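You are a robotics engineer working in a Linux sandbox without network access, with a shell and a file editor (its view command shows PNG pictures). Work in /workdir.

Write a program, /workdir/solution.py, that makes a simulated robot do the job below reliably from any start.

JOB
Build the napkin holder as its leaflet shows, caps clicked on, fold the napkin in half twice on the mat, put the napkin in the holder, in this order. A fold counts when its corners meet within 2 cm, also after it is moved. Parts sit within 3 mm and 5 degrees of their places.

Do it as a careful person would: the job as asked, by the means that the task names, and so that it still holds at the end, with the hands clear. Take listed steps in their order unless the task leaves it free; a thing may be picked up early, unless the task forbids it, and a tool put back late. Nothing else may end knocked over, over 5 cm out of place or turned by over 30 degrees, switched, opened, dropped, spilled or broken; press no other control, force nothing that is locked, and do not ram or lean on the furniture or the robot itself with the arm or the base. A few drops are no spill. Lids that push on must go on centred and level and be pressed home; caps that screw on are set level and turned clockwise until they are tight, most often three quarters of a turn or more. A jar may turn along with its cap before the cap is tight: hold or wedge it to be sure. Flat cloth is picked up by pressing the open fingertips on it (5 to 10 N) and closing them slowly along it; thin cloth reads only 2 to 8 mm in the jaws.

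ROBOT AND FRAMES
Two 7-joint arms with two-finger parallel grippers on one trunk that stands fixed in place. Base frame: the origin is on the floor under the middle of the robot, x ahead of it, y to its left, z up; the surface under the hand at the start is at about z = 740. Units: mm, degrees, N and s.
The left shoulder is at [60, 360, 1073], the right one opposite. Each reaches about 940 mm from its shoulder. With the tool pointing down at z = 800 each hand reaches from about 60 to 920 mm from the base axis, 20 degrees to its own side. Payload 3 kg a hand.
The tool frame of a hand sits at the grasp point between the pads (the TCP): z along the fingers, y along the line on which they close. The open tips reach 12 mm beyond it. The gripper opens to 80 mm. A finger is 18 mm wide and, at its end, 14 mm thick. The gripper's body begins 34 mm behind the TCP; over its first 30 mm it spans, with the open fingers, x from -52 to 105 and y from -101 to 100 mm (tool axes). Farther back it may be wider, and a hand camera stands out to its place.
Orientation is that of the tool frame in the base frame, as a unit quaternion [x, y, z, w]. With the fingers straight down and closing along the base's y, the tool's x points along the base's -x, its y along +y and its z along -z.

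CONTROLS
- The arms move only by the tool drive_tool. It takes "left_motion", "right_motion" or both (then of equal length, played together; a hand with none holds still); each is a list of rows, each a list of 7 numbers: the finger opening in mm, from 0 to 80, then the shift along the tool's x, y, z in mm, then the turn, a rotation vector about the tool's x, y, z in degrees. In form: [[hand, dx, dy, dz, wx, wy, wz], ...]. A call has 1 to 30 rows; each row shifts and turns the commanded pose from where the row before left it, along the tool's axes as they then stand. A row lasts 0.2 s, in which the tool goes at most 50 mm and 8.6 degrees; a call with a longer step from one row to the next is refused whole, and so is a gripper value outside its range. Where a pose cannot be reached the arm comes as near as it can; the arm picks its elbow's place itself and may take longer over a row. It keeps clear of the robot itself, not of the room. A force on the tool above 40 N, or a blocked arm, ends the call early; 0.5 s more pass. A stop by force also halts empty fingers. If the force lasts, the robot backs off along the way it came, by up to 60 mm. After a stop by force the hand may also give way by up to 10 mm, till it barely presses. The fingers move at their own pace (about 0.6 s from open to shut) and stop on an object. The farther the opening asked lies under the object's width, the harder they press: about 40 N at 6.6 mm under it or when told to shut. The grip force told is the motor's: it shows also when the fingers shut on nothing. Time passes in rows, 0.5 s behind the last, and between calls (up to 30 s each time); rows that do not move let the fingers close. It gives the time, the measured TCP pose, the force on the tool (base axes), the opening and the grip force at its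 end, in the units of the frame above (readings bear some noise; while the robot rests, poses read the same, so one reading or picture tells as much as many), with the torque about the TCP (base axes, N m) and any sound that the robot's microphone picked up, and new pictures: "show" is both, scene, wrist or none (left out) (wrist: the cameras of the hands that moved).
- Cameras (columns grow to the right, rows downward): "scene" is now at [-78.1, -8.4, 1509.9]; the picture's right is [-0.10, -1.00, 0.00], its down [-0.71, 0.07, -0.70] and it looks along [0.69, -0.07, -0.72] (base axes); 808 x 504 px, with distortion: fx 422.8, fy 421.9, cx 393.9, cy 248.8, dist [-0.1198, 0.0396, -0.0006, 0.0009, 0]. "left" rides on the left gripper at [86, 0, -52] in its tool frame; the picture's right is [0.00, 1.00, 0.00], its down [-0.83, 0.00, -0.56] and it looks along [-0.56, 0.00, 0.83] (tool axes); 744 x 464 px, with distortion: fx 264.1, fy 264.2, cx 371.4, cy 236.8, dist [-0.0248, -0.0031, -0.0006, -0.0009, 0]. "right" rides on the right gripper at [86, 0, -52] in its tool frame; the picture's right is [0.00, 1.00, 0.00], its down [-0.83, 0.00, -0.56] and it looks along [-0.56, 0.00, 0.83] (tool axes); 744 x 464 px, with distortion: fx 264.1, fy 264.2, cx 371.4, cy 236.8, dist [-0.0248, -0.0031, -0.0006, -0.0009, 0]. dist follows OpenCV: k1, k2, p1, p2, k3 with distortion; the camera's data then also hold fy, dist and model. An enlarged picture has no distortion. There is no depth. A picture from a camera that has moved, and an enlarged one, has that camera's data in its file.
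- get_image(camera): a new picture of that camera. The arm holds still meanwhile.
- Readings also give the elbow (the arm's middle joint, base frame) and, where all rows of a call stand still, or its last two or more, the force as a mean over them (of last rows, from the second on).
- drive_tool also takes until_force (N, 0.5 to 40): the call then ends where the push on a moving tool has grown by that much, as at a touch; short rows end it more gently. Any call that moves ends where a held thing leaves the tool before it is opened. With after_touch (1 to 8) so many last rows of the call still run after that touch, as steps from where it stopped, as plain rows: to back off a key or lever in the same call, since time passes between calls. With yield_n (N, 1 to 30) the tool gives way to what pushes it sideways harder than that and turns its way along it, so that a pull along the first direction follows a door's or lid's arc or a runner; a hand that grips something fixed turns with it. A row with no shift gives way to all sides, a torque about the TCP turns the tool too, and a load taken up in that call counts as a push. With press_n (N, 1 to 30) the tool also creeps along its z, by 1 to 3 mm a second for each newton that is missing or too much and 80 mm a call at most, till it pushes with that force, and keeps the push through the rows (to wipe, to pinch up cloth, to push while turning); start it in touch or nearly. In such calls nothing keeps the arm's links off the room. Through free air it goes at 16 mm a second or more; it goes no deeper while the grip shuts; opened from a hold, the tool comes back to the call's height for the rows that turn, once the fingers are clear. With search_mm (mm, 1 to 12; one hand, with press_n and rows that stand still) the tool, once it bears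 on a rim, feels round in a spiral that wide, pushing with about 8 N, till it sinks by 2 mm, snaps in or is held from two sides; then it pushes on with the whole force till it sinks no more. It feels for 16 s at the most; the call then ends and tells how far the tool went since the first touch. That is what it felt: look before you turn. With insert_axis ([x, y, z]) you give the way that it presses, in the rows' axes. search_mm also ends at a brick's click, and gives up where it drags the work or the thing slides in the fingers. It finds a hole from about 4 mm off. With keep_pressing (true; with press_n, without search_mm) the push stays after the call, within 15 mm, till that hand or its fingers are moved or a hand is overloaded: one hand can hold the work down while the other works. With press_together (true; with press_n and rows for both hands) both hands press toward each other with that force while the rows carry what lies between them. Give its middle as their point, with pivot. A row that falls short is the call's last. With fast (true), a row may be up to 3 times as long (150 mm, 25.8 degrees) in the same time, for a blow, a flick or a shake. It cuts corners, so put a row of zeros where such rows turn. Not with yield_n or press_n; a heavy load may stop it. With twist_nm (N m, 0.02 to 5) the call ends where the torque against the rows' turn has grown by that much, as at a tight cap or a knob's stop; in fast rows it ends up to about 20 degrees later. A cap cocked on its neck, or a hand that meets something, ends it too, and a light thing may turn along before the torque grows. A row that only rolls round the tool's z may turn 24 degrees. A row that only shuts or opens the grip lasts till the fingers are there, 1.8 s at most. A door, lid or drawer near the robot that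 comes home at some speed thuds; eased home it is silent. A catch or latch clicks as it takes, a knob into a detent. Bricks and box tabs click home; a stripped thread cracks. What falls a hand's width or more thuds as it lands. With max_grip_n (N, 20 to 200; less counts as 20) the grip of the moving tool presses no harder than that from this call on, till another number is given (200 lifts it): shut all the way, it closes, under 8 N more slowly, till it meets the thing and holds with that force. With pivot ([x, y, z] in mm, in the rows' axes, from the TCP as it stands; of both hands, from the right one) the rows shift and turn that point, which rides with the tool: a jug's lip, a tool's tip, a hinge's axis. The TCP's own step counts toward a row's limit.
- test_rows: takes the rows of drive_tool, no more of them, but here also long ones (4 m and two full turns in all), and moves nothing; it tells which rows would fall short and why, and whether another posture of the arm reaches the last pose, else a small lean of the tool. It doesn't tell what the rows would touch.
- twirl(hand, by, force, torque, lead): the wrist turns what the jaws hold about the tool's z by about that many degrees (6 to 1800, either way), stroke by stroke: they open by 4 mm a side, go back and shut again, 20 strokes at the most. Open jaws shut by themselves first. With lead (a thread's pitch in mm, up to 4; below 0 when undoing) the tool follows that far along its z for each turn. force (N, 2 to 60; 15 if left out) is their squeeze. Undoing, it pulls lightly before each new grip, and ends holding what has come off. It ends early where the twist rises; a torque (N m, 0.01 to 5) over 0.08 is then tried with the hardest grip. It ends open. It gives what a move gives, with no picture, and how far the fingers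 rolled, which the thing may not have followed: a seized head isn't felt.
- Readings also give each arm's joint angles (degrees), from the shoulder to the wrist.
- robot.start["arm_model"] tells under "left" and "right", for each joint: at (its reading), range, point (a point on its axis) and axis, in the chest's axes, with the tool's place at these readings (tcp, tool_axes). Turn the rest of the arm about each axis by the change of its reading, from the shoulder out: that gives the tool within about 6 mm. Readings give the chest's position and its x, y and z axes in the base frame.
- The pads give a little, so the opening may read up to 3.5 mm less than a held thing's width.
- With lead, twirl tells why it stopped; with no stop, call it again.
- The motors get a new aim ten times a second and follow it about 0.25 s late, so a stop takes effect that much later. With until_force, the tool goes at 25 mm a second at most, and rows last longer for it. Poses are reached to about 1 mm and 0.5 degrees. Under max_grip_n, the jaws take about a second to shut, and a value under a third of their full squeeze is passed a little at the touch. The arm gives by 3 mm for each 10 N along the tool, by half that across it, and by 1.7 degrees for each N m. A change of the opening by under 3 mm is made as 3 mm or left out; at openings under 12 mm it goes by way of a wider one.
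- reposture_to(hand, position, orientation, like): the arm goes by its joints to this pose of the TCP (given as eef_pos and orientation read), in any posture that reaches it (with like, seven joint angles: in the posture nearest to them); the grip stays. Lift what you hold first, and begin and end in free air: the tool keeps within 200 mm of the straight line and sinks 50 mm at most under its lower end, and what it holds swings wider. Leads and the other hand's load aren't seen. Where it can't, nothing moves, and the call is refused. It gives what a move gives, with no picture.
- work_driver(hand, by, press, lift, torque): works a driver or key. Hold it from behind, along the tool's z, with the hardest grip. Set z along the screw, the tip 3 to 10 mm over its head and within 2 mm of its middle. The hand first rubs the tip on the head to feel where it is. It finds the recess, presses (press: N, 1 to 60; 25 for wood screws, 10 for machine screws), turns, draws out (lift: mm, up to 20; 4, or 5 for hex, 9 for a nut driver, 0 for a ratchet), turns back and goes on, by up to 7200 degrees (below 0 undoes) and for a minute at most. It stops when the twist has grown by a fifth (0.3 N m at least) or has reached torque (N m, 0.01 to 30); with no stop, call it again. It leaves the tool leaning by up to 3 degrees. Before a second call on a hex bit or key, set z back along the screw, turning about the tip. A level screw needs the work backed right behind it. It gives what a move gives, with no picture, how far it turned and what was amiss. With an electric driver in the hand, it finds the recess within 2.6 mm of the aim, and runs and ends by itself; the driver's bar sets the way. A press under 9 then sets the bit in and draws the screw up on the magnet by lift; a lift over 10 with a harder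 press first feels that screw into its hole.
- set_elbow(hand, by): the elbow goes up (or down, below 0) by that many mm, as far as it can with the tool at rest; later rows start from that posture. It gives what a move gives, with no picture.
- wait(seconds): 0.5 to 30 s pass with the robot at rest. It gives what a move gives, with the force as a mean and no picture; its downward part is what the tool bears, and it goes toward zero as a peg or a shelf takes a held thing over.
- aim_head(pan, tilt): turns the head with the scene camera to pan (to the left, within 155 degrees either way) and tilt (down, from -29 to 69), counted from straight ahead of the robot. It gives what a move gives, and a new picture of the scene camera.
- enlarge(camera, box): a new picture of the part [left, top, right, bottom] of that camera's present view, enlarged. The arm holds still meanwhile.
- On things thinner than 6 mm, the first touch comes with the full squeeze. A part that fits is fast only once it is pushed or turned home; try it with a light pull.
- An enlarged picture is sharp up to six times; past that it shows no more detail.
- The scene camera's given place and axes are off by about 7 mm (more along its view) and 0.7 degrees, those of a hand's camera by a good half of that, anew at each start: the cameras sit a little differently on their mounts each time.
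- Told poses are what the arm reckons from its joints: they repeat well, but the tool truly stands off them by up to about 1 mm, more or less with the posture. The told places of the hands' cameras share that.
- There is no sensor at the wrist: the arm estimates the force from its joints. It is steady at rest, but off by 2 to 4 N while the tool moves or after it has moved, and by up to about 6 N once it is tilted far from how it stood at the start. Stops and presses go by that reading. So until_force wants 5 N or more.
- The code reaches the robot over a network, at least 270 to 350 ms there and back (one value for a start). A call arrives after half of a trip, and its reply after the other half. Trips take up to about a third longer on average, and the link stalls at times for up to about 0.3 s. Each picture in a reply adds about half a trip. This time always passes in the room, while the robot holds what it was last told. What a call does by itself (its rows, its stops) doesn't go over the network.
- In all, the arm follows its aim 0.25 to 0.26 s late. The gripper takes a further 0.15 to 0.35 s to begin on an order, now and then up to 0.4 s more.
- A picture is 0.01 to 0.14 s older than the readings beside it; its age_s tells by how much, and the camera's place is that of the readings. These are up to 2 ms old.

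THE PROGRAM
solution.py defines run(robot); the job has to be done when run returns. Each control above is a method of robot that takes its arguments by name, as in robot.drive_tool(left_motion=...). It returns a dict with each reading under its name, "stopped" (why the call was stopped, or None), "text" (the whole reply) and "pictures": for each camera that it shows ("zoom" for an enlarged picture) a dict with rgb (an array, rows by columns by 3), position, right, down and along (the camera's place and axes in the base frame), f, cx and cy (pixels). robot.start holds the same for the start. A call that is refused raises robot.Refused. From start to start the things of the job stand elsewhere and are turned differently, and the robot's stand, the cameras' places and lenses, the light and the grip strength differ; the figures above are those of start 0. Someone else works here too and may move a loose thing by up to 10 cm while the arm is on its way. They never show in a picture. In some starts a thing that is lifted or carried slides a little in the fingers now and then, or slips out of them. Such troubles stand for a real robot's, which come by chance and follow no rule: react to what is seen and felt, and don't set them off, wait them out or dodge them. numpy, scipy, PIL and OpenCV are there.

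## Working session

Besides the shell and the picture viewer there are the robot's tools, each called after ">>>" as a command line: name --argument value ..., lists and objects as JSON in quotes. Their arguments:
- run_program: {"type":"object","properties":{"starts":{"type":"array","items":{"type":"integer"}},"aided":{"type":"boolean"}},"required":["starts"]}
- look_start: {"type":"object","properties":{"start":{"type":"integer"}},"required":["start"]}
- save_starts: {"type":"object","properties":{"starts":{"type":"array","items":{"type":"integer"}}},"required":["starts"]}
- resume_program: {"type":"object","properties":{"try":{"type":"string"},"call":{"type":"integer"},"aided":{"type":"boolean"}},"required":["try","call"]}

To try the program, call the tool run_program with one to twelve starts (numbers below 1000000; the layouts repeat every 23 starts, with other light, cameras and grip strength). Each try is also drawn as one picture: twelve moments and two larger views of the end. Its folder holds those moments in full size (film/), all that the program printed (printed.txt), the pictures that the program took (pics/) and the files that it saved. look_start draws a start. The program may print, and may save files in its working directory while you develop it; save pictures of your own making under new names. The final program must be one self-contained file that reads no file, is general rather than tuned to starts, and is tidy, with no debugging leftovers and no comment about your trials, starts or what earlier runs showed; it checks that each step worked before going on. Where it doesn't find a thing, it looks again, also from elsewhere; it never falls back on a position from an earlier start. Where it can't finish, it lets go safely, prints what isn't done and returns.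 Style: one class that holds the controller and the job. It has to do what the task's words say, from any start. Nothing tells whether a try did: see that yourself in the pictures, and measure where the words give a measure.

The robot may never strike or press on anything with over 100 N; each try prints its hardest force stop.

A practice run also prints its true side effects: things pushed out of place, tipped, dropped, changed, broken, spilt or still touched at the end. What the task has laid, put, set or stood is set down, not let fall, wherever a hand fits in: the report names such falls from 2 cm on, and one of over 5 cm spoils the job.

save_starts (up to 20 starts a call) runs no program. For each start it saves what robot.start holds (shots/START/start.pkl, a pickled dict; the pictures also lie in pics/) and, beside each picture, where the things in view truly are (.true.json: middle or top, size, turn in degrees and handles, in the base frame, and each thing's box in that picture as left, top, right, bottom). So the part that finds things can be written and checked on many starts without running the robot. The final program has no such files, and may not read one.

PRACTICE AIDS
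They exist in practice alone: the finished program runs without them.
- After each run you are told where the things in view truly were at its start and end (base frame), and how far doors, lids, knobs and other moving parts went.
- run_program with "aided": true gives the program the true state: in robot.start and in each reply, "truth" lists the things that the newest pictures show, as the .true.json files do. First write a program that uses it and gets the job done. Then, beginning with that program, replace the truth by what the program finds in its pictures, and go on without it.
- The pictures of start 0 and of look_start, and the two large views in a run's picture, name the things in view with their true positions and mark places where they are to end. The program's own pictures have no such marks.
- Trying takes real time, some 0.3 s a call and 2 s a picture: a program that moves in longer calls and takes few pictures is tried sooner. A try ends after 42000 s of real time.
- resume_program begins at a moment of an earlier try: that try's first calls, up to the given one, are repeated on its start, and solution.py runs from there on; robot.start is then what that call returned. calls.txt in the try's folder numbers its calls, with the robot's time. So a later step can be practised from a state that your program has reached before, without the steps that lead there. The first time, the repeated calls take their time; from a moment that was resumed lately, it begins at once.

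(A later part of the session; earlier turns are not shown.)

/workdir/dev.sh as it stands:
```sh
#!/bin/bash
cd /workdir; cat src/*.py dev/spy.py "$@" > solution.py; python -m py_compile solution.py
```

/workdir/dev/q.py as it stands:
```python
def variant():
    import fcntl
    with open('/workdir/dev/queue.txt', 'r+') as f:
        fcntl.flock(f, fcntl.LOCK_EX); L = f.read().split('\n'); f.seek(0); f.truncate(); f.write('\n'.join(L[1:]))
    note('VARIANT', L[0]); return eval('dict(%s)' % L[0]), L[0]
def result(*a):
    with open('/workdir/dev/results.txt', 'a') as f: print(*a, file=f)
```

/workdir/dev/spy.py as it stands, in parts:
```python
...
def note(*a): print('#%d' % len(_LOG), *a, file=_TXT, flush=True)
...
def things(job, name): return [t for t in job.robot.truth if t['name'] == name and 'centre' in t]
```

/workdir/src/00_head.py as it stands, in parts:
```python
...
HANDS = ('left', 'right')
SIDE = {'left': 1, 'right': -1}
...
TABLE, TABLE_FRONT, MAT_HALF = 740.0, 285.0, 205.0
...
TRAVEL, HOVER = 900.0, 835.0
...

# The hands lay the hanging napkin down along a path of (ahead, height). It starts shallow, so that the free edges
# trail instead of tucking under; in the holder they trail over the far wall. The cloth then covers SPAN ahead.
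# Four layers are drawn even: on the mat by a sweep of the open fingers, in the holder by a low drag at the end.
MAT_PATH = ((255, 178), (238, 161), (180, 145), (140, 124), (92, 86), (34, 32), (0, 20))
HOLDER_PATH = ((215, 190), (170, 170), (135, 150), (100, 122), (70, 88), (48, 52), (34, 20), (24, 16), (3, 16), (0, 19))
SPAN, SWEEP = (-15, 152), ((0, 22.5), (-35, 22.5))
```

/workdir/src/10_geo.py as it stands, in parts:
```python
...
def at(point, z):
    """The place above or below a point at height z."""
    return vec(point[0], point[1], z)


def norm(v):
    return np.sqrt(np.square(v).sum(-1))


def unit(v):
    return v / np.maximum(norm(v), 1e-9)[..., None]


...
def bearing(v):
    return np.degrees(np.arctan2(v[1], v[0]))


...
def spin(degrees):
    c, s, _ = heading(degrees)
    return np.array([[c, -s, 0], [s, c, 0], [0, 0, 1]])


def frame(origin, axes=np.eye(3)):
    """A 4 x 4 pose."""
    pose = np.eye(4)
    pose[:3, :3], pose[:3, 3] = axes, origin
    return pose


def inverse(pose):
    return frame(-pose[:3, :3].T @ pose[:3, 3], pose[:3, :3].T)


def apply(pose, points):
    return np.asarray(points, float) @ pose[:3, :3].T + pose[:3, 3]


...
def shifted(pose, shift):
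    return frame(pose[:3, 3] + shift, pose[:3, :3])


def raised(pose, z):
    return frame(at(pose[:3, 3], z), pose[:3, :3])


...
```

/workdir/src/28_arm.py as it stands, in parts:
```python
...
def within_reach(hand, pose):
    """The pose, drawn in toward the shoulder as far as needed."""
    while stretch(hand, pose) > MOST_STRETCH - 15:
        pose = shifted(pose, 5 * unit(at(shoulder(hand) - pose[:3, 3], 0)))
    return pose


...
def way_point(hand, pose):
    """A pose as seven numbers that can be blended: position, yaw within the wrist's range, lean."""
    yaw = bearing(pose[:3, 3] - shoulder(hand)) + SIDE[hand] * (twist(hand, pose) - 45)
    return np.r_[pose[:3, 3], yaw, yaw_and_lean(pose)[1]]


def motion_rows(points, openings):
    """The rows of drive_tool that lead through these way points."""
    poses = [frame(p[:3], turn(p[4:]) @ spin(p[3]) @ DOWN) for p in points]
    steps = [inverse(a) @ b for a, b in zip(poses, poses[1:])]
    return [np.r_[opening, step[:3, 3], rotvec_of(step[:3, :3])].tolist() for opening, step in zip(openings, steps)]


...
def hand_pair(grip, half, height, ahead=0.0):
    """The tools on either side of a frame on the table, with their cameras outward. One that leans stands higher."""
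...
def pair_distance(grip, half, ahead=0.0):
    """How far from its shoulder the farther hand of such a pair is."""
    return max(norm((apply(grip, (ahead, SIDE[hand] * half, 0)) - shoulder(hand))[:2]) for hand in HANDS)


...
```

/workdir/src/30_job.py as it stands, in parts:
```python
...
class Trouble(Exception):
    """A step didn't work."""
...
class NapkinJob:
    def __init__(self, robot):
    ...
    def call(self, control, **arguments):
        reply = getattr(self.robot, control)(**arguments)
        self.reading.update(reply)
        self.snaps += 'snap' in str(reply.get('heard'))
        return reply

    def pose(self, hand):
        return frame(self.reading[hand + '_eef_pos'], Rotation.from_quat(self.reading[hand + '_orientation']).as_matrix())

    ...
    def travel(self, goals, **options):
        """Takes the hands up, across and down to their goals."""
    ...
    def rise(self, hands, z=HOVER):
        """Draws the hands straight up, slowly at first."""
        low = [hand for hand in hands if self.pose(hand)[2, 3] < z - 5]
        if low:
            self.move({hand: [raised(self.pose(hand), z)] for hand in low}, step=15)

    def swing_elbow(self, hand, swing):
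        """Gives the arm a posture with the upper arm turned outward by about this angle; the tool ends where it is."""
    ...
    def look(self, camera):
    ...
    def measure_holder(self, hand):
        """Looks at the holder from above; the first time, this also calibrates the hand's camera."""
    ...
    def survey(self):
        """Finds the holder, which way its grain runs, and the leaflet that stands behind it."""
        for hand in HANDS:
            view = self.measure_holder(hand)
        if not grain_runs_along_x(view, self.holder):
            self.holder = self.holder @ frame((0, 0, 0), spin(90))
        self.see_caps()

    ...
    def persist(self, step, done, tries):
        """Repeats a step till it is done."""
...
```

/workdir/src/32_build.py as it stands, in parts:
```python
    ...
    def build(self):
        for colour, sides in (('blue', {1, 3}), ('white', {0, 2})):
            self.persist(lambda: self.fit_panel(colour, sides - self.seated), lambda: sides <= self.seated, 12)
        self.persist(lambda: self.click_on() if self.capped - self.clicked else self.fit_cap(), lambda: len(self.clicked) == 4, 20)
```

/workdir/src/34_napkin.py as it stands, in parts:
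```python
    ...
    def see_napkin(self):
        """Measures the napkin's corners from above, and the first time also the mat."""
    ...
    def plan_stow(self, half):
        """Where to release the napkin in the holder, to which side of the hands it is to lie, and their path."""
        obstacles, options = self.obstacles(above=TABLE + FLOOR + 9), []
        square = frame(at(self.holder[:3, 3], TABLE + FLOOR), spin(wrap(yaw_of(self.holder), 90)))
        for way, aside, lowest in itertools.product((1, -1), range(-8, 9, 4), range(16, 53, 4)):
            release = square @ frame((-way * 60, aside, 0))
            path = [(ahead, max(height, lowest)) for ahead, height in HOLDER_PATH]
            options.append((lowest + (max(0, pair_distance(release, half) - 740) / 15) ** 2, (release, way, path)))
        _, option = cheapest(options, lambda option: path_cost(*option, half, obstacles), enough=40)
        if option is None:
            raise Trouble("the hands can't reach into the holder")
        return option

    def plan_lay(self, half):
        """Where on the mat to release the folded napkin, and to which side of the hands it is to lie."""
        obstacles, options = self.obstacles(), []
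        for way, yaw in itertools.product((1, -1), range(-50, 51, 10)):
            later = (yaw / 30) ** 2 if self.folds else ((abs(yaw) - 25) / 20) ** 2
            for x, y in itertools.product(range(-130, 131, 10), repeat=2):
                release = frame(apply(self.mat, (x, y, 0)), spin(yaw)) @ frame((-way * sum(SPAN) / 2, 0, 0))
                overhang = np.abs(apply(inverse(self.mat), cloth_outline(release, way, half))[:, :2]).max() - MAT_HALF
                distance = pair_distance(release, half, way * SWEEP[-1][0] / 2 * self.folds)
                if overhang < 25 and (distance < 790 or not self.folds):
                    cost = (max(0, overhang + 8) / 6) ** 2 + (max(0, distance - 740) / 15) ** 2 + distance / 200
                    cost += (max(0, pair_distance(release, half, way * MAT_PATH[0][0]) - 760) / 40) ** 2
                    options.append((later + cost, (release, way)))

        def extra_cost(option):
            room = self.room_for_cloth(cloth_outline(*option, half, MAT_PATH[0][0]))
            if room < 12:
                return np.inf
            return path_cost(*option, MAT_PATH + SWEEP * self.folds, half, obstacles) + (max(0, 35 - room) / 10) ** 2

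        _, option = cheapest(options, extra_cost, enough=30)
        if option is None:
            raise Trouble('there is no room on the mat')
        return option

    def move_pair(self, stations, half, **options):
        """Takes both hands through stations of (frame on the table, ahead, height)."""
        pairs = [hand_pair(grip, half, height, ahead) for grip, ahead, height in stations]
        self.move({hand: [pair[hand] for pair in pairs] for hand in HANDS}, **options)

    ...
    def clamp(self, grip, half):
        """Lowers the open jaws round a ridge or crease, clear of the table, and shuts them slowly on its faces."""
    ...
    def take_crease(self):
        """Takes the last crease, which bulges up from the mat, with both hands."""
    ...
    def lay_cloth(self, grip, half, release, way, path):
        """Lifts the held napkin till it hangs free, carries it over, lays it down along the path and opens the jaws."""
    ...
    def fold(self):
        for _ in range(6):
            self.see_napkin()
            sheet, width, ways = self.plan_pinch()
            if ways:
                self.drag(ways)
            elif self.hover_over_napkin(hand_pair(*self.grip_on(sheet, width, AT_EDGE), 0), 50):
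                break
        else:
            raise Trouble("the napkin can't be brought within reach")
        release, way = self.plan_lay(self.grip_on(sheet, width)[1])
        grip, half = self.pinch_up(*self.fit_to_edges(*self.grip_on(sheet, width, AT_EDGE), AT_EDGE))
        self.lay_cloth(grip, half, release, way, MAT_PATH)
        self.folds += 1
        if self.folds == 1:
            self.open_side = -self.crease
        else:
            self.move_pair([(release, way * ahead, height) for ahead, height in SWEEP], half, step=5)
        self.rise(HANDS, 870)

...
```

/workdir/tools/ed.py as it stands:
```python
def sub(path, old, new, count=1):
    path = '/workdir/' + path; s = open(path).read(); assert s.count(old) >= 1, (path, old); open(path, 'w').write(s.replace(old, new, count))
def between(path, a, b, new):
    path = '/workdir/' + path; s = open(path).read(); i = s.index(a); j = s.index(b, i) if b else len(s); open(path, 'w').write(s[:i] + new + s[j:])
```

```bash
cd /workdir/tools && python - <<'EOF'
from ed import *
between('src/00_head.py','# The hands lay the hanging',None,'''# The hands lay the hanging napkin down along a path of (ahead, height). It starts shallow, so that the free edges
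# trail instead of tucking under; in the holder they trail over the far wall. A low drag at the end draws the
# layers even. The cloth then covers SPAN ahead.
DRAG = ((24, 16), (3, 16), (0, 19))
MAT_PATH = ((255, 178), (238, 161), (180, 145), (140, 124), (92, 86), (50, 48), (34, 22)) + DRAG
HOLDER_PATH = ((215, 190), (170, 170), (135, 150), (100, 122), (70, 88), (48, 52), (34, 20)) + DRAG
SPAN = (-15, 152)
''')
sub('src/34_napkin.py',"pair_distance(release, half, way * SWEEP[-1][0] / 2 * self.folds)","pair_distance(release, half)")
sub('src/34_napkin.py',"MAT_PATH + SWEEP * self.folds","MAT_PATH")
sub('src/34_napkin.py','''        if self.folds == 1:
            self.open_side = -self.crease
        else:
            self.move_pair([(release, way * ahead, height) for ahead, height in SWEEP], half, step=5)
''','''        if self.folds == 1:
            self.open_side = -self.crease
''')
EOF
cd ..; cat > dev/z4.py <<'EOF'
PATHS = dict(mid=HOLDER_PATH,
 fence=((215,190),(185,160),(165,125),(145,90),(125,60),(105,36),(85,22),(65,16)) + DRAG,
 high=((215,190),(185,160),(165,125),(145,90),(125,64),(90,50),(55,42),(34,22)) + DRAG)
I = lambda a: str(np.round(a).astype(int).tolist()).replace(' ', '')
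def corners(job, g=np.eye(4), cams=('left', 'right', 'scene')):
    for cam in cams:
        job.call('get_image', camera=cam); t = things(job, 'napkin')
        if t: break
    t = t[0]; job.top = t['top_z'] - g[2, 3]; return apply(inverse(g), np.array(t['own_corners'], float))
def spread(Z): return max(norm(a - b) for a in Z for b in Z)
def room(job, stations, half):
    for less in (30, 20, 10, 0):
        pairs = [hand_pair(g, half - less, z, a) for g, a, z in stations]
        r = job.robot._r.test_rows(**{h + '_motion': motion_rows([way_point(h, p) for p in [job.pose(h)] + [q[h] for q in pairs]], [4] * 30) for h in HANDS})
        note('TEST', less, {k: v for k, v in r.items() if k != 'pictures'})
        if 'other arm' not in r['text']: return less
    return -1
def stow_test(job, out):
    import os
    job.measure_holder('right'); job.see_napkin(); hover = job.hover_over_napkin
    def hover2(poses, opening):
        l, r = (poses[h][:3, 3] for h in HANDS); grip, half = frame(at((l + r) / 2, TABLE), spin(bearing(l - r) - 90)), norm((l - r)[:2]) / 2
        release, way, path = job.plan_stow(half); res = {}
        st = [(grip, 0, 100), (grip, 0, 18), (grip, 0, 255), (release, way * 215, 255), (release, way * 215, 190), (release, way * 100, 100), (release, 0, 19)]
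        spread_ = unit(l - r) * max(0, 150 - half); job.grip = dict.fromkeys(HANDS, 42.0)
        job.travel({h: within_reach(h, raised(shifted(p, SIDE[h] * spread_), TRAVEL)) for h, p in poses.items()})
        for sw in ((0, 0), (0, 50), (50, 50), (50, 0)):
            for h, s in zip(HANDS, sw): NapkinJob.swing_elbow(job, h, s)
            res[sw] = room(job, st, half)
        out.append('way%d room%s' % (way, I(list(res.values())))); best = dict(zip(HANDS, max(res, key=lambda s: res[s] + sum(s) / 100)))
        job.swing_elbow = lambda h, s: NapkinJob.swing_elbow(job, h, best[h] if s == 50 else s)
        return hover(poses, opening)
    job.hover_over_napkin = hover2
    grip, half = job.take_crease(); job.hover_over_napkin = hover; mp = job.move_pair; names = list(PATHS); first = int(os.getcwd().split('start')[-1])
    def mp2(st, half, **k):
        mp(st, half, **k)
        if st[-1][2] == 190: Z = corners(job, st[-1][0]); out.append('H%d~%d y%d' % (190 - Z[:, 2].mean(), np.ptp(Z[:, 2]), np.ptp(Z[:, 1])))
        if st[-1][2] == 19: job.look('left'); job.look('right')
    job.move_pair = mp2
    for k in range(6):
        name = names[(first + k) % 3]; globals()['HOLDER_PATH'] = PATHS[name]; out.append('\n   %s@%d' % (name, len(_LOG)))
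        release, way, path = job.plan_stow(half); job.lay_cloth(grip, half, release, way, path); job.rise(HANDS, 870)
        Z = corners(job, release); job.look('right'); out.append('z%d e%d t%d x%s' % (path[-2][1], spread(Z), job.top, I(Z[:, 0] * way)))
        if k == 5: break
        grip = release @ frame((-3 * way, 0, 0)); job.grip = dict.fromkeys(HANDS, 36.0); job.move_pair([(grip, 0, 60)], half); job.clamp(grip, half)
def main(job):
    import os
    out = [os.getcwd().split('start')[-1]]
    def ti(self, *a): Exception.__init__(self, *a); note('   TROUBLE', *a); out.append('!%s#%d' % (a[0].replace('the ', '')[:26], len(_LOG)))
    Trouble.__init__ = ti
    try:
        job.survey(); job.build()
        for k in (1, 2):
            job.persist(job.fold, lambda: job.folds == k, 3); Z = corners(job); D = sorted(norm(a - b) for a, b in itertools.combinations(Z, 2)); out.append('f%d:e%d@%d' % (k, D[1] if k == 1 else D[-1], len(_LOG)))
        stow_test(job, out)
    except Trouble: pass
    finally: result(*out)
EOF
: > dev/results.txt; ./dev.sh dev/q.py dev/z4.py
```

```text
(no output)
```

>>> run_program --starts '[104,115,116,117,118,120,123,130,133,134,135,137]' --aided true

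```text
start 104: the program ran to its end; ended at 734 s after 354 calls; force stops 0; side effects: plaid napkin is still touched; picture: runs/192_start104/film.png
truly, at the start (base frame, mm): holder middle [615.0, -285.0, 768.0], turned 86.0 degrees; snowflake panel middle [530.0, -481.0, 764.0], turned -18.0 degrees; lettered panel middle [519.0, -516.0, 764.0], turned -18.0 degrees; snowflake panel middle [509.0, -550.0, 764.0], turned -18.0 degrees; lettered panel middle [498.0, -584.0, 764.0], turned -18.0 degrees; snow cap middle [782.0, -181.0, 750.0], turned -86.0 degrees; snow cap middle [780.0, -228.0, 750.0], turned -61.0 degrees; snow cap middle [799.0, -310.0, 750.0], turned -96.0 degrees; snow cap middle [798.0, -431.0, 750.0], turned 54.0 degrees; napkin middle [750.0, 99.0, 741.0], its own corners [[564.0, 245.0, 741.0], [601.0, -86.0, 741.0], [935.0, -42.0, 741.0], [899.0, 275.0, 741.0]], 98% lying open; mat top [710.0, 60.0, 740.0], turned 90.0 degrees; holder top [615.0, -285.0, 748.0], turned -94.0 degrees; panel rest middle [514.0, -533.0, 748.0], turned -108.0 degrees; long snowflake arm middle [585.0, -672.0, 746.0], turned -3.0 degrees; long snowflake arm middle [585.0, -738.0, 746.0], turned 1.0 degrees
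truly, at the end (base frame, mm): holder middle [613.0, -292.0, 768.0], turned 86.0 degrees; snowflake panel middle [605.0, -402.0, 768.0], turned -4.0 degrees; lettered panel middle [503.0, -284.0, 768.0], turned 86.0 degrees; snowflake panel middle [620.0, -182.0, 768.0], turned -4.0 degrees; lettered panel middle [723.0, -299.0, 768.0], turned 86.0 degrees; snow cap middle [511.0, -174.0, 799.0], turned -87.0 degrees; snow cap middle [495.0, -394.0, 798.0], turned -12.0 degrees; snow cap middle [730.0, -189.0, 798.0], turned -87.0 degrees; snow cap middle [715.0, -409.0, 798.0], turned 44.0 degrees; napkin middle [468.0, -262.0, 871.0], its own corners [[477.0, -173.0, 798.0], [472.0, -174.0, 802.0], [473.0, -181.0, 795.0], [475.0, -180.0, 798.0]], 5% lying open; mat top [710.0, 60.0, 740.0], turned 90.0 degrees; holder top [613.0, -292.0, 748.0], turned -94.0 degrees; panel rest middle [513.0, -535.0, 748.0], turned -108.0 degrees; long snowflake arm middle [585.0, -672.0, 746.0], turned -3.0 degrees
a move was stopped: stopped in row 4 (right hand): the held thing left the tool; the commanded pose is now the measured one
the napkin's lower layer doesn't rise
the napkin's lower layer doesn't rise
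calls 346 time 734

start 115: the program ran to its end; ended at 934 s after 438 calls; force stops 0; side effects: none; picture: runs/192_start115/film.png
truly, at the start (base frame, mm): holder middle [559.0, -224.0, 768.0], turned -90.0 degrees; snowflake panel middle [542.0, -397.0, 764.0], turned -5.0 degrees; lettered panel middle [539.0, -433.0, 764.0], turned -5.0 degrees; snowflake panel middle [536.0, -469.0, 764.0], turned -5.0 degrees; lettered panel middle [533.0, -505.0, 764.0], turned -5.0 degrees; snow cap middle [799.0, -342.0, 750.0], turned -120.0 degrees; snow cap middle [808.0, -161.0, 750.0], turned -72.0 degrees; snow cap middle [744.0, -293.0, 750.0], turned -70.0 degrees; snow cap middle [723.0, -125.0, 750.0], turned 54.0 degrees; napkin middle [725.0, 181.0, 741.0], its own corners [[540.0, 328.0, 741.0], [576.0, -4.0, 741.0], [910.0, 40.0, 741.0], [874.0, 356.0, 741.0]], 98% lying open; mat top [710.0, 110.0, 740.0], turned 90.0 degrees; holder top [559.0, -224.0, 748.0], turned 90.0 degrees; panel rest middle [538.0, -451.0, 748.0], turned -95.0 degrees; long snowflake arm middle [585.0, -622.0, 746.0], turned -3.0 degrees; napkin holder leaflet middle [944.0, -315.0, 873.0], turned -90.0 degrees; long snowflake arm middle [735.0, -622.0, 746.0], turned 3.0 degrees
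truly, at the end (base frame, mm): holder middle [556.0, -232.0, 768.0], turned -88.0 degrees; snowflake panel middle [559.0, -342.0, 768.0], turned 2.0 degrees; lettered panel middle [666.0, -228.0, 768.0], turned 92.0 degrees; snowflake panel middle [553.0, -122.0, 768.0], turned 2.0 degrees; lettered panel middle [446.0, -235.0, 768.0], turned 92.0 degrees; snow cap middle [443.0, -125.0, 798.0], turned -85.0 degrees; snow cap middle [669.0, -338.0, 798.0], turned -67.0 degrees; snow cap middle [662.0, -118.0, 798.0], turned -50.0 degrees; snow cap middle [449.0, -345.0, 798.0], turned 34.0 degrees; napkin middle [568.0, -235.0, 750.0], its own corners [[651.0, -315.0, 751.0], [650.0, -314.0, 750.0], [647.0, -314.0, 749.0], [647.0, -311.0, 752.0]], 25% lying open; mat top [710.0, 110.0, 740.0], turned 90.0 degrees; holder top [556.0, -232.0, 748.0], turned 92.0 degrees; panel rest middle [538.0, -452.0, 748.0], turned -94.0 degrees; long snowflake arm middle [585.0, -622.0, 746.0], turned -3.0 degrees; long snowflake arm middle [585.0, -688.0, 746.0], turned 1.0 degrees; long snowflake arm middle [735.0, -622.0, 746.0], turned 3.0 degrees
a move was stopped: stopped in row 5 (right hand): the held thing left the tool; the commanded pose is now the measured one
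the jaws missed the part
it found no way there; nothing moved
calls 432 time 933

start 116: the program ran to its end; ended at 477 s after 216 calls; force stops 0; side effects: none; picture: runs/192_start116/film.png
truly, at the start (base frame, mm): holder middle [623.0, 6.0, 768.0], turned -85.0 degrees; snowflake panel middle [591.0, -191.0, 764.0], turned -7.0 degrees; lettered panel middle [587.0, -227.0, 764.0], turned -7.0 degrees; snowflake panel middle [582.0, -263.0, 764.0], turned -7.0 degrees; lettered panel middle [578.0, -298.0, 764.0], turned -7.0 degrees; snow cap middle [791.0, -140.0, 750.0], turned -171.0 degrees; snow cap middle [801.0, 12.0, 750.0], turned -178.0 degrees; snow cap middle [788.0, -35.0, 750.0], turned -100.0 degrees; snow cap middle [792.0, -245.0, 750.0], turned 100.0 degrees; napkin middle [692.0, 366.0, 741.0], its own corners [[490.0, 489.0, 741.0], [566.0, 165.0, 741.0], [892.0, 248.0, 741.0], [818.0, 559.0, 741.0]], 98% lying open; mat top [710.0, 360.0, 740.0], turned 90.0 degrees; holder top [623.0, 6.0, 748.0], turned 95.0 degrees; panel rest middle [585.0, -245.0, 748.0], turned -97.0 degrees; long snowflake arm middle [735.0, -372.0, 746.0], turned 3.0 degrees; long snowflake arm middle [585.0, -372.0, 746.0], turned -3.0 degrees; napkin holder leaflet middle [948.0, -42.0, 873.0], turned -89.0 degrees
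truly, at the end (base frame, mm): holder middle [618.0, -1.0, 768.0], turned -85.0 degrees; snowflake panel middle [608.0, 109.0, 768.0], turned 5.0 degrees; lettered panel middle [728.0, 8.0, 768.0], turned 95.0 degrees; snowflake panel middle [628.0, -110.0, 768.0], turned 5.0 degrees; lettered panel middle [508.0, -10.0, 768.0], turned 95.0 degrees; snow cap middle [737.0, -101.0, 798.0], turned -151.0 degrees; snow cap middle [499.0, 99.0, 798.0], turned -70.0 degrees; snow cap middle [718.0, 118.0, 798.0], turned 131.0 degrees; napkin middle [692.0, 366.0, 741.0], its own corners [[490.0, 489.0, 741.0], [566.0, 165.0, 741.0], [892.0, 248.0, 741.0], [818.0, 559.0, 741.0]], 98% lying open; mat top [710.0, 360.0, 740.0], turned 90.0 degrees; holder top [618.0, -1.0, 748.0], turned 95.0 degrees; star ornament pack middle [550.0, 860.0, 778.0], turned -90.0 degrees; snowflake ornament pack middle [650.0, 860.0, 778.0], turned -84.0 degrees; penguin ornament pack middle [750.0, 860.0, 778.0], turned -87.0 degrees; napkin holder leaflet middle [948.0, -42.0, 873.0], turned -89.0 degrees
it found no way there; nothing moved
it found no way there; nothing moved
it found no way there; nothing moved
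calls 213 time 476

start 117: the program ran to its end; ended at 821 s after 376 calls; force stops 0; side effects: plaid napkin is still touched; picture: runs/192_start117/film.png
truly, at the start (base frame, mm): holder middle [652.0, -169.0, 768.0], turned -93.0 degrees; snowflake panel middle [558.0, -382.0, 764.0], turned 32.0 degrees; lettered panel middle [577.0, -412.0, 764.0], turned 32.0 degrees; snowflake panel middle [596.0, -442.0, 764.0], turned 32.0 degrees; lettered panel middle [616.0, -473.0, 764.0], turned 32.0 degrees; snow cap middle [818.0, -60.0, 750.0], turned 67.0 degrees; snow cap middle [816.0, -185.0, 750.0], turned -79.0 degrees; snow cap middle [755.0, -360.0, 750.0], turned 159.0 degrees; snow cap middle [797.0, -477.0, 750.0], turned 21.0 degrees; napkin middle [695.0, 201.0, 741.0], its own corners [[529.0, 369.0, 741.0], [525.0, 36.0, 741.0], [861.0, 38.0, 741.0], [864.0, 357.0, 741.0]], 98% lying open; mat top [710.0, 160.0, 740.0], turned 90.0 degrees; holder top [652.0, -169.0, 748.0], turned 87.0 degrees; panel rest middle [587.0, -427.0, 748.0], turned -58.0 degrees; long snowflake arm middle [585.0, -572.0, 746.0], turned -3.0 degrees; long snowflake arm middle [585.0, -638.0, 746.0], turned 1.0 degrees; long snowflake arm middle [735.0, -572.0, 746.0], turned 3.0 degrees
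truly, at the end (base frame, mm): holder middle [650.0, -176.0, 768.0], turned -91.0 degrees; snowflake panel middle [650.0, -286.0, 768.0], turned 0.0 degrees; lettered panel middle [540.0, -176.0, 768.0], turned 90.0 degrees; snowflake panel middle [652.0, -66.0, 768.0], turned -1.0 degrees; lettered panel middle [761.0, -177.0, 768.0], turned 89.0 degrees; snow cap middle [539.0, -285.0, 798.0], turned 58.0 degrees; snow cap middle [761.0, -67.0, 798.0], turned -69.0 degrees; snow cap middle [759.0, -287.0, 799.0], turned 98.0 degrees; snow cap middle [541.0, -65.0, 798.0], turned 61.0 degrees; napkin middle [685.0, -174.0, 752.0], its own corners [[758.0, -89.0, 762.0], [756.0, -86.0, 750.0], [756.0, -86.0, 754.0], [756.0, -92.0, 757.0]], 24% lying open; mat top [710.0, 160.0, 740.0], turned 90.0 degrees; holder top [650.0, -176.0, 748.0], turned 89.0 degrees; panel rest middle [587.0, -428.0, 748.0], turned -57.0 degrees; long snowflake arm middle [585.0, -572.0, 746.0], turned -3.0 degrees; napkin holder leaflet middle [944.0, -265.0, 873.0], turned -90.0 degrees; long snowflake arm middle [735.0, -572.0, 746.0], turned 3.0 degrees
calls 371 time 821

start 118: the program ran to its end; ended at 595 s after 260 calls; force stops 0; side effects: none; picture: runs/192_start118/film.png
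truly, at the start (base frame, mm): holder middle [586.0, 24.0, 768.0], turned -92.0 degrees; snowflake panel middle [652.0, -188.0, 764.0], turned -30.0 degrees; lettered panel middle [634.0, -219.0, 764.0], turned -30.0 degrees; snowflake panel middle [616.0, -251.0, 764.0], turned -30.0 degrees; lettered panel middle [598.0, -282.0, 764.0], turned -30.0 degrees; snow cap middle [816.0, 124.0, 750.0], turned 83.0 degrees; snow cap middle [769.0, 57.0, 750.0], turned -125.0 degrees; snow cap middle [773.0, -55.0, 750.0], turned 3.0 degrees; snow cap middle [790.0, -114.0, 750.0], turned 80.0 degrees; napkin middle [710.0, 360.0, 741.0], its own corners [[525.0, 508.0, 741.0], [560.0, 177.0, 741.0], [894.0, 219.0, 741.0], [860.0, 536.0, 741.0]], 98% lying open; mat top [710.0, 360.0, 740.0], turned 90.0 degrees; holder top [586.0, 24.0, 748.0], turned 88.0 degrees; panel rest middle [625.0, -235.0, 748.0], turned -120.0 degrees; long snowflake arm middle [585.0, -372.0, 746.0], turned -3.0 degrees; long snowflake arm middle [735.0, -372.0, 746.0], turned 3.0 degrees; long snowflake arm middle [585.0, -438.0, 746.0], turned 1.0 degrees
truly, at the end (base frame, mm): holder middle [584.0, 21.0, 768.0], turned -91.0 degrees; snowflake panel middle [586.0, 132.0, 768.0], turned -1.0 degrees; lettered panel middle [693.0, 18.0, 768.0], turned 89.0 degrees; snowflake panel middle [581.0, -89.0, 768.0], turned -1.0 degrees; lettered panel middle [474.0, 23.0, 768.0], turned 89.0 degrees; snow cap middle [697.0, 129.0, 799.0], turned -78.0 degrees; snow cap middle [476.0, 134.0, 799.0], turned 26.0 degrees; snow cap middle [472.0, -86.0, 798.0], turned -128.0 degrees; snow cap middle [691.0, -91.0, 799.0], turned 80.0 degrees; napkin middle [509.0, 315.0, 741.0], its own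 corners [[690.0, 278.0, 741.0], [364.0, 200.0, 741.0], [366.0, 200.0, 742.0], [684.0, 276.0, 742.0]], 51% lying open; mat top [710.0, 360.0, 740.0], turned 90.0 degrees; holder top [584.0, 21.0, 748.0], turned 89.0 degrees; long snowflake arm middle [585.0, -570.0, 746.0], turned 3.0 degrees; long snowflake arm middle [585.0, -504.0, 746.0], turned -2.0 degrees; long snowflake arm middle [585.0, -438.0, 746.0], turned 1.0 degrees; long snowflake arm middle [735.0, -570.0, 746.0], turned -1.0 degrees
the hands can't get at the napkin
the hands can't get at the napkin
the hands can't get at the napkin
calls 260 time 594

start 120: the program ran to its end; ended at 570 s after 306 calls; force stops 0; side effects: none; picture: runs/192_start120/film.png
truly, at the start (base frame, mm): holder middle [647.0, -97.0, 768.0], turned -84.0 degrees; snowflake panel middle [649.0, -291.0, 764.0], turned -9.0 degrees; lettered panel middle [643.0, -326.0, 764.0], turned -9.0 degrees; snowflake panel middle [638.0, -362.0, 764.0], turned -9.0 degrees; lettered panel middle [632.0, -397.0, 764.0], turned -9.0 degrees; snow cap middle [814.0, -25.0, 750.0], turned -109.0 degrees; snow cap middle [816.0, 42.0, 750.0], turned -106.0 degrees; snow cap middle [813.0, -125.0, 750.0], turned -93.0 degrees; snow cap middle [798.0, -357.0, 750.0], turned 149.0 degrees; napkin middle [652.0, 277.0, 741.0], its own corners [[497.0, 456.0, 741.0], [472.0, 123.0, 741.0], [808.0, 105.0, 741.0], [831.0, 424.0, 741.0]], 98% lying open; mat top [710.0, 260.0, 740.0], turned 90.0 degrees; holder top [647.0, -97.0, 748.0], turned 96.0 degrees; panel rest middle [640.0, -344.0, 748.0], turned -99.0 degrees; long snowflake arm middle [585.0, -472.0, 746.0], turned -3.0 degrees; long snowflake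 arm middle [585.0, -538.0, 746.0], turned 1.0 degrees; long snowflake arm middle [735.0, -472.0, 746.0], turned 3.0 degrees
truly, at the end (base frame, mm): holder middle [643.0, -107.0, 768.0], turned -82.0 degrees; snowflake panel middle [628.0, 2.0, 768.0], turned 8.0 degrees; lettered panel middle [534.0, -121.0, 768.0], turned 98.0 degrees; snowflake panel middle [658.0, -216.0, 768.0], turned 8.0 degrees; lettered panel middle [752.0, -92.0, 768.0], turned 98.0 degrees; snow cap middle [519.0, -13.0, 798.0], turned -78.0 degrees; snow cap middle [549.0, -231.0, 799.0], turned -146.0 degrees; snow cap middle [800.0, -131.0, 751.0], turned -33.0 degrees; snow cap middle [767.0, -201.0, 799.0], turned 160.0 degrees; napkin middle [652.0, 277.0, 741.0], its own corners [[497.0, 456.0, 741.0], [472.0, 123.0, 741.0], [808.0, 105.0, 741.0], [831.0, 424.0, 741.0]], 98% lying open; mat top [710.0, 260.0, 740.0], turned 90.0 degrees; holder top [643.0, -107.0, 748.0], turned 98.0 degrees; star ornament pack middle [550.0, 760.0, 778.0], turned -90.0 degrees; snowflake ornament pack middle [650.0, 760.0, 778.0], turned -84.0 degrees; napkin holder leaflet middle [944.0, -165.0, 873.0], turned -90.0 degrees; panel rest middle [640.0, -343.0, 748.0], turned -99.0 degrees
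a move was stopped: stopped in row 7 (right hand): the held thing left the tool; the commanded pose is now the measured one
the cap isn't where it was
no cap can be brought to a post
the cap isn't where it was
no cap can be brought to a post
the cap isn't where it was
the cap isn't where it was
no cap can be brought to a post
the cap isn't where it was
the cap isn't where it was
no cap can be brought to a post
the cap isn't where it was
no cap can be brought to a post
the cap isn't where it was
no cap can be brought to a post
calls 306 time 569

start 123: the program ran to its end; ended at 694 s after 322 calls; force stops 1, the hardest at 52 N; side effects: plaid napkin is still touched; picture: runs/192_start123/film.png
truly, at the start (base frame, mm): holder middle [596.0, -196.0, 768.0], turned -90.0 degrees; snowflake panel middle [599.0, -393.0, 764.0], turned -19.0 degrees; lettered panel middle [588.0, -427.0, 764.0], turned -19.0 degrees; snowflake panel middle [576.0, -461.0, 764.0], turned -19.0 degrees; lettered panel middle [564.0, -495.0, 764.0], turned -19.0 degrees; snow cap middle [749.0, -299.0, 750.0], turned 10.0 degrees; snow cap middle [773.0, -105.0, 750.0], turned -121.0 degrees; snow cap middle [774.0, -236.0, 750.0], turned 73.0 degrees; snow cap middle [799.0, -289.0, 750.0], turned -128.0 degrees; napkin middle [737.0, 171.0, 741.0], its own corners [[557.0, 326.0, 741.0], [581.0, -7.0, 741.0], [916.0, 24.0, 741.0], [893.0, 342.0, 741.0]], 98% lying open; mat top [710.0, 160.0, 740.0], turned 90.0 degrees; holder top [596.0, -196.0, 748.0], turned 90.0 degrees; panel rest middle [582.0, -444.0, 748.0], turned -109.0 degrees; long snowflake arm middle [585.0, -572.0, 746.0], turned -3.0 degrees; long snowflake arm middle [585.0, -638.0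, 746.0], turned 1.0 degrees; long snowflake arm middle [735.0, -572.0, 746.0], turned 3.0 degrees
truly, at the end (base frame, mm): holder middle [592.0, -202.0, 768.0], turned -90.0 degrees; snowflake panel middle [592.0, -92.0, 768.0], turned 0.0 degrees; lettered panel middle [702.0, -201.0, 768.0], turned 90.0 degrees; snowflake panel middle [593.0, -312.0, 768.0], turned 0.0 degrees; lettered panel middle [482.0, -203.0, 768.0], turned 90.0 degrees; snow cap middle [703.0, -311.0, 798.0], turned 10.0 degrees; snow cap middle [483.0, -313.0, 798.0], turned -131.0 degrees; snow cap middle [701.0, -91.0, 798.0], turned 91.0 degrees; snow cap middle [481.0, -93.0, 798.0], turned -87.0 degrees; napkin middle [589.0, -190.0, 750.0], its own corners [[662.0, -101.0, 750.0], [648.0, -99.0, 749.0], [655.0, -104.0, 750.0], [653.0, -101.0, 750.0]], 26% lying open; mat top [710.0, 160.0, 740.0], turned 90.0 degrees; holder top [592.0, -202.0, 748.0], turned 90.0 degrees; panel rest middle [582.0, -442.0, 748.0], turned -109.0 degrees; long snowflake arm middle [585.0, -572.0, 746.0], turned -3.0 degrees; long snowflake arm middle [735.0, -572.0, 746.0], turned 3.0 degrees; long snowflake arm middle [585.0, -638.0, 746.0], turned 1.0 degrees
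the jaws missed the part
calls 315 time 694

start 130: the program ran to its end; ended at 647 s after 273 calls; force stops 0; side effects: none; picture: runs/192_start130/film.png
truly, at the start (base frame, mm): holder middle [563.0, 23.0, 768.0], turned -88.0 degrees; snowflake panel middle [621.0, -145.0, 764.0], turned 1.0 degrees; lettered panel middle [622.0, -181.0, 764.0], turned 1.0 degrees; snowflake panel middle [622.0, -217.0, 764.0], turned 1.0 degrees; lettered panel middle [623.0, -253.0, 764.0], turned 1.0 degrees; snow cap middle [749.0, 15.0, 750.0], turned -96.0 degrees; snow cap middle [811.0, 28.0, 750.0], turned -123.0 degrees; snow cap middle [764.0, -142.0, 750.0], turned -39.0 degrees; snow cap middle [761.0, -87.0, 750.0], turned -137.0 degrees; napkin middle [671.0, 390.0, 741.0], its own corners [[451.0, 476.0, 741.0], [582.0, 170.0, 741.0], [889.0, 309.0, 741.0], [762.0, 601.0, 741.0]], 98% lying open; mat top [710.0, 360.0, 740.0], turned 90.0 degrees; holder top [563.0, 23.0, 748.0], turned 92.0 degrees; panel rest middle [622.0, -199.0, 748.0], turned -89.0 degrees; long snowflake arm middle [585.0, -372.0, 746.0], turned -3.0 degrees; long snowflake arm middle [585.0, -438.0, 746.0], turned 1.0 degrees; long snowflake arm middle [735.0, -372.0, 746.0], turned 3.0 degrees
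truly, at the end (base frame, mm): holder middle [559.0, 14.0, 768.0], turned -89.0 degrees; snowflake panel middle [556.0, 125.0, 768.0], turned 1.0 degrees; lettered panel middle [669.0, 17.0, 768.0], turned 91.0 degrees; snowflake panel middle [562.0, -95.0, 768.0], turned 1.0 degrees; lettered panel middle [449.0, 11.0, 768.0], turned 91.0 degrees; snow cap middle [672.0, -93.0, 799.0], turned -85.0 degrees; snow cap middle [666.0, 127.0, 798.0], turned -119.0 degrees; snow cap middle [446.0, 122.0, 798.0], turned -9.0 degrees; snow cap middle [452.0, -98.0, 798.0], turned -146.0 degrees; napkin middle [481.0, 324.0, 741.0], its own corners [[666.0, 306.0, 741.0], [350.0, 193.0, 741.0], [351.0, 192.0, 741.0], [660.0, 304.0, 742.0]], 51% lying open; mat top [710.0, 360.0, 740.0], turned 90.0 degrees; holder top [559.0, 14.0, 748.0], turned 91.0 degrees
it found no way there; nothing moved
it found no way there; nothing moved
it found no way there; nothing moved
calls 270 time 646

start 133: the program ran to its end; ended at 643 s after 302 calls; force stops 0; side effects: plaid napkin is still touched; picture: runs/192_start133/film.png
truly, at the start (base frame, mm): holder middle [610.0, -100.0, 768.0], turned -88.0 degrees; snowflake panel middle [564.0, -292.0, 764.0], turned 3.0 degrees; lettered panel middle [566.0, -328.0, 764.0], turned 3.0 degrees; snowflake panel middle [568.0, -364.0, 764.0], turned 3.0 degrees; lettered panel middle [569.0, -400.0, 764.0], turned 3.0 degrees; snow cap middle [768.0, -100.0, 750.0], turned -75.0 degrees; snow cap middle [806.0, -149.0, 750.0], turned -164.0 degrees; snow cap middle [722.0, -350.0, 750.0], turned -90.0 degrees; snow cap middle [786.0, -252.0, 750.0], turned -52.0 degrees; napkin middle [680.0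, 280.0, 741.0], its own corners [[533.0, 466.0, 741.0], [493.0, 135.0, 741.0], [828.0, 101.0, 741.0], [865.0, 418.0, 741.0]], 98% lying open; mat top [710.0, 260.0, 740.0], turned 90.0 degrees; holder top [610.0, -100.0, 748.0], turned 92.0 degrees; panel rest middle [567.0, -346.0, 748.0], turned -87.0 degrees; long snowflake arm middle [585.0, -472.0, 746.0], turned -3.0 degrees
truly, at the end (base frame, mm): holder middle [604.0, -105.0, 768.0], turned -88.0 degrees; snowflake panel middle [600.0, 5.0, 768.0], turned 2.0 degrees; lettered panel middle [494.0, -109.0, 768.0], turned 92.0 degrees; snowflake panel middle [609.0, -215.0, 768.0], turned 2.0 degrees; lettered panel middle [714.0, -101.0, 768.0], turned 92.0 degrees; snow cap middle [490.0, 1.0, 798.0], turned -37.0 degrees; snow cap middle [718.0, -211.0, 799.0], turned -4.0 degrees; snow cap middle [710.0, 9.0, 798.0], turned -57.0 degrees; snow cap middle [498.0, -219.0, 798.0], turned -42.0 degrees; napkin middle [728.0, -96.0, 778.0], its own corners [[740.0, -12.0, 741.0], [723.0, -18.0, 749.0], [727.0, -19.0, 742.0], [733.0, -15.0, 741.0]], 15% lying open; mat top [710.0, 260.0, 740.0], turned 90.0 degrees; holder top [604.0, -105.0, 748.0], turned 92.0 degrees; napkin holder leaflet middle [944.0, -165.0, 873.0], turned -90.0 degrees; panel rest middle [566.0, -345.0, 748.0], turned -87.0 degrees; long snowflake arm middle [735.0, -472.0, 746.0], turned 3.0 degrees; long snowflake arm middle [585.0, -472.0, 746.0], turned -3.0 degrees
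calls 297 time 643

start 134: the program ran to its end; ended at 888 s after 401 calls; force stops 0; side effects: plaid napkin is still touched; picture: runs/192_start134/film.png
truly, at the start (base frame, mm): holder middle [596.0, -92.0, 768.0], turned -87.0 degrees; snowflake panel middle [583.0, -257.0, 764.0], turned 0.0 degrees; lettered panel middle [583.0, -293.0, 764.0], turned 0.0 degrees; snowflake panel middle [583.0, -329.0, 764.0], turned 0.0 degrees; lettered panel middle [583.0, -365.0, 764.0], turned 0.0 degrees; snow cap middle [809.0, 44.0, 750.0], turned -147.0 degrees; snow cap middle [781.0, -103.0, 750.0], turned -62.0 degrees; snow cap middle [737.0, -302.0, 750.0], turned 151.0 degrees; snow cap middle [791.0, -216.0, 750.0], turned 111.0 degrees; napkin middle [683.0, 305.0, 741.0], its own corners [[492.0, 444.0, 741.0], [542.0, 115.0, 741.0], [873.0, 171.0, 741.0], [825.0, 487.0, 741.0]], 98% lying open; mat top [710.0, 260.0, 740.0], turned 90.0 degrees; holder top [596.0, -92.0, 748.0], turned 93.0 degrees; panel rest middle [583.0, -311.0, 748.0], turned -90.0 degrees; long snowflake arm middle [585.0, -472.0, 746.0], turned -3.0 degrees; long snowflake arm middle [585.0, -538.0, 746.0], turned 1.0 degrees; long snowflake arm middle [735.0, -472.0, 746.0], turned 3.0 degrees
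truly, at the end (base frame, mm): holder middle [593.0, -98.0, 768.0], turned -87.0 degrees; snowflake panel middle [587.0, 13.0, 768.0], turned 3.0 degrees; lettered panel middle [702.0, -92.0, 768.0], turned 93.0 degrees; snowflake panel middle [599.0, -208.0, 768.0], turned 3.0 degrees; lettered panel middle [483.0, -103.0, 768.0], turned 93.0 degrees; snow cap middle [708.0, -202.0, 799.0], turned -105.0 degrees; snow cap middle [697.0, 18.0, 798.0], turned -43.0 degrees; snow cap middle [489.0, -213.0, 798.0], turned -169.0 degrees; snow cap middle [477.0, 7.0, 799.0], turned 130.0 degrees; napkin middle [597.0, -129.0, 761.0], its own corners [[652.0, -30.0, 749.0], [684.0, -45.0, 749.0], [701.0, -130.0, 771.0], [702.0, -148.0, 764.0]], 24% lying open; mat top [710.0, 260.0, 740.0], turned 90.0 degrees; holder top [593.0, -98.0, 748.0], turned 93.0 degrees; panel rest middle [583.0, -310.0, 748.0], turned -89.0 degrees; long snowflake arm middle [585.0, -472.0, 746.0], turned -3.0 degrees; long snowflake arm middle [735.0, -472.0, 746.0], turned 3.0 degrees; long snowflake arm middle [585.0, -538.0, 746.0], turned 1.0 degrees
the jaws missed the part
calls 396 time 887

start 135: the program ran to its end; ended at 622 s after 327 calls; force stops 0; side effects: none; picture: runs/192_start135/film.png
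truly, at the start (base frame, mm): holder middle [583.0, -13.0, 768.0], turned -89.0 degrees; snowflake panel middle [632.0, -189.0, 764.0], turned -1.0 degrees; lettered panel middle [632.0, -225.0, 764.0], turned -1.0 degrees; snowflake panel middle [631.0, -261.0, 764.0], turned -1.0 degrees; lettered panel middle [631.0, -297.0, 764.0], turned -1.0 degrees; snow cap middle [798.0, -161.0, 750.0], turned -34.0 degrees; snow cap middle [748.0, 87.0, 750.0], turned -34.0 degrees; snow cap middle [804.0, -2.0, 750.0], turned -66.0 degrees; snow cap middle [756.0, -131.0, 750.0], turned -89.0 degrees; napkin middle [740.0, 376.0, 741.0], its own corners [[532.0, 490.0, 741.0], [624.0, 170.0, 741.0], [946.0, 269.0, 741.0], [858.0, 574.0, 741.0]], 98% lying open; mat top [710.0, 360.0, 740.0], turned 90.0 degrees; holder top [583.0, -13.0, 748.0], turned 91.0 degrees; panel rest middle [632.0, -243.0, 748.0], turned -91.0 degrees; long snowflake arm middle [585.0, -372.0, 746.0], turned -3.0 degrees; long snowflake arm middle [735.0, -372.0, 746.0], turned 3.0 degrees; napkin holder leaflet middle [944.0, -65.0, 873.0], turned -90.0 degrees
truly, at the end (base frame, mm): holder middle [579.0, -19.0, 768.0], turned -88.0 degrees; snowflake panel middle [576.0, 91.0, 768.0], turned 2.0 degrees; lettered panel middle [690.0, -15.0, 768.0], turned 92.0 degrees; snowflake panel middle [583.0, -129.0, 768.0], turned 2.0 degrees; lettered panel middle [469.0, -22.0, 768.0], turned 92.0 degrees; snow cap middle [693.0, -126.0, 798.0], turned -35.0 degrees; snow cap middle [466.0, 88.0, 798.0], turned -87.0 degrees; snow cap middle [504.0, -83.0, 758.0], turned 136.0 degrees; snow cap middle [473.0, -132.0, 798.0], turned -80.0 degrees; napkin middle [740.0, 376.0, 741.0], its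 own corners [[532.0, 490.0, 741.0], [624.0, 170.0, 741.0], [946.0, 269.0, 741.0], [858.0, 574.0, 741.0]], 98% lying open; mat top [710.0, 360.0, 740.0], turned 90.0 degrees; holder top [579.0, -19.0, 748.0], turned 92.0 degrees; long snowflake arm middle [735.0, -372.0, 746.0], turned 3.0 degrees; long snowflake arm middle [735.0, -438.0, 746.0], turned -2.0 degrees; long snowflake arm middle [735.0, -504.0, 746.0], turned 2.0 degrees; long snowflake arm middle [585.0, -372.0, 746.0], turned -3.0 degrees
a move was stopped: stopped in row 8 (right hand): the held thing left the tool; the commanded pose is now the measured one
the cap isn't where it was
no cap can be brought to a post
the cap isn't where it was
no cap can be brought to a post
the cap isn't where it was
no cap can be brought to a post
the cap isn't where it was
no cap can be brought to a post
the cap isn't where it was
no cap can be brought to a post
the cap isn't where it was
no cap can be brought to a post
the cap isn't where it was
calls 327 time 622

start 137: the program ran to its end; ended at 789 s after 351 calls; force stops 0; side effects: plaid napkin is still touched; picture: runs/192_start137/film.png
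truly, at the start (base frame, mm): holder middle [552.0, 14.0, 768.0], turned -90.0 degrees; snowflake panel middle [624.0, -185.0, 764.0], turned 7.0 degrees; lettered panel middle [628.0, -221.0, 764.0], turned 7.0 degrees; snowflake panel middle [632.0, -257.0, 764.0], turned 7.0 degrees; lettered panel middle [637.0, -292.0, 764.0], turned 7.0 degrees; snow cap middle [754.0, 8.0, 750.0], turned -136.0 degrees; snow cap middle [736.0, -58.0, 750.0], turned 61.0 degrees; snow cap middle [788.0, -141.0, 750.0], turned -112.0 degrees; snow cap middle [807.0, -232.0, 750.0], turned 27.0 degrees; napkin middle [719.0, 405.0, 741.0], its own corners [[491.0, 471.0, 741.0], [652.0, 180.0, 741.0], [943.0, 346.0, 741.0], [791.0, 623.0, 741.0]], 98% lying open; mat top [710.0, 360.0, 740.0], turned 90.0 degrees; holder top [552.0, 14.0, 748.0], turned 90.0 degrees; panel rest middle [630.0, -239.0, 748.0], turned -83.0 degrees; long snowflake arm middle [585.0, -372.0, 746.0], turned -3.0 degrees; long snowflake arm middle [585.0, -438.0, 746.0], turned 1.0 degrees; long snowflake arm middle [735.0, -372.0, 746.0], turned 3.0 degrees
truly, at the end (base frame, mm): holder middle [546.0, 14.0, 768.0], turned -89.0 degrees; snowflake panel middle [544.0, 123.0, 768.0], turned 1.0 degrees; lettered panel middle [656.0, 15.0, 768.0], turned 91.0 degrees; snowflake panel middle [548.0, -96.0, 768.0], turned 1.0 degrees; lettered panel middle [436.0, 12.0, 768.0], turned 91.0 degrees; snow cap middle [654.0, 125.0, 799.0], turned 25.0 degrees; snow cap middle [438.0, -98.0, 798.0], turned 103.0 degrees; snow cap middle [434.0, 122.0, 798.0], turned -81.0 degrees; snow cap middle [658.0, -95.0, 798.0], turned 50.0 degrees; napkin middle [562.0, 39.0, 758.0], its own corners [[650.0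, 86.0, 774.0], [651.0, 90.0, 773.0], [629.0, -65.0, 749.0], [627.0, -56.0, 750.0]], 25% lying open; holder top [546.0, 14.0, 748.0], turned 91.0 degrees; panel rest middle [630.0, -235.0, 748.0], turned -82.0 degrees; long snowflake arm middle [585.0, -372.0, 746.0], turned -3.0 degrees; long snowflake arm middle [585.0, -438.0, 746.0], turned 1.0 degrees; long snowflake arm middle [735.0, -372.0, 746.0], turned 3.0 degrees
calls 345 time 789
```

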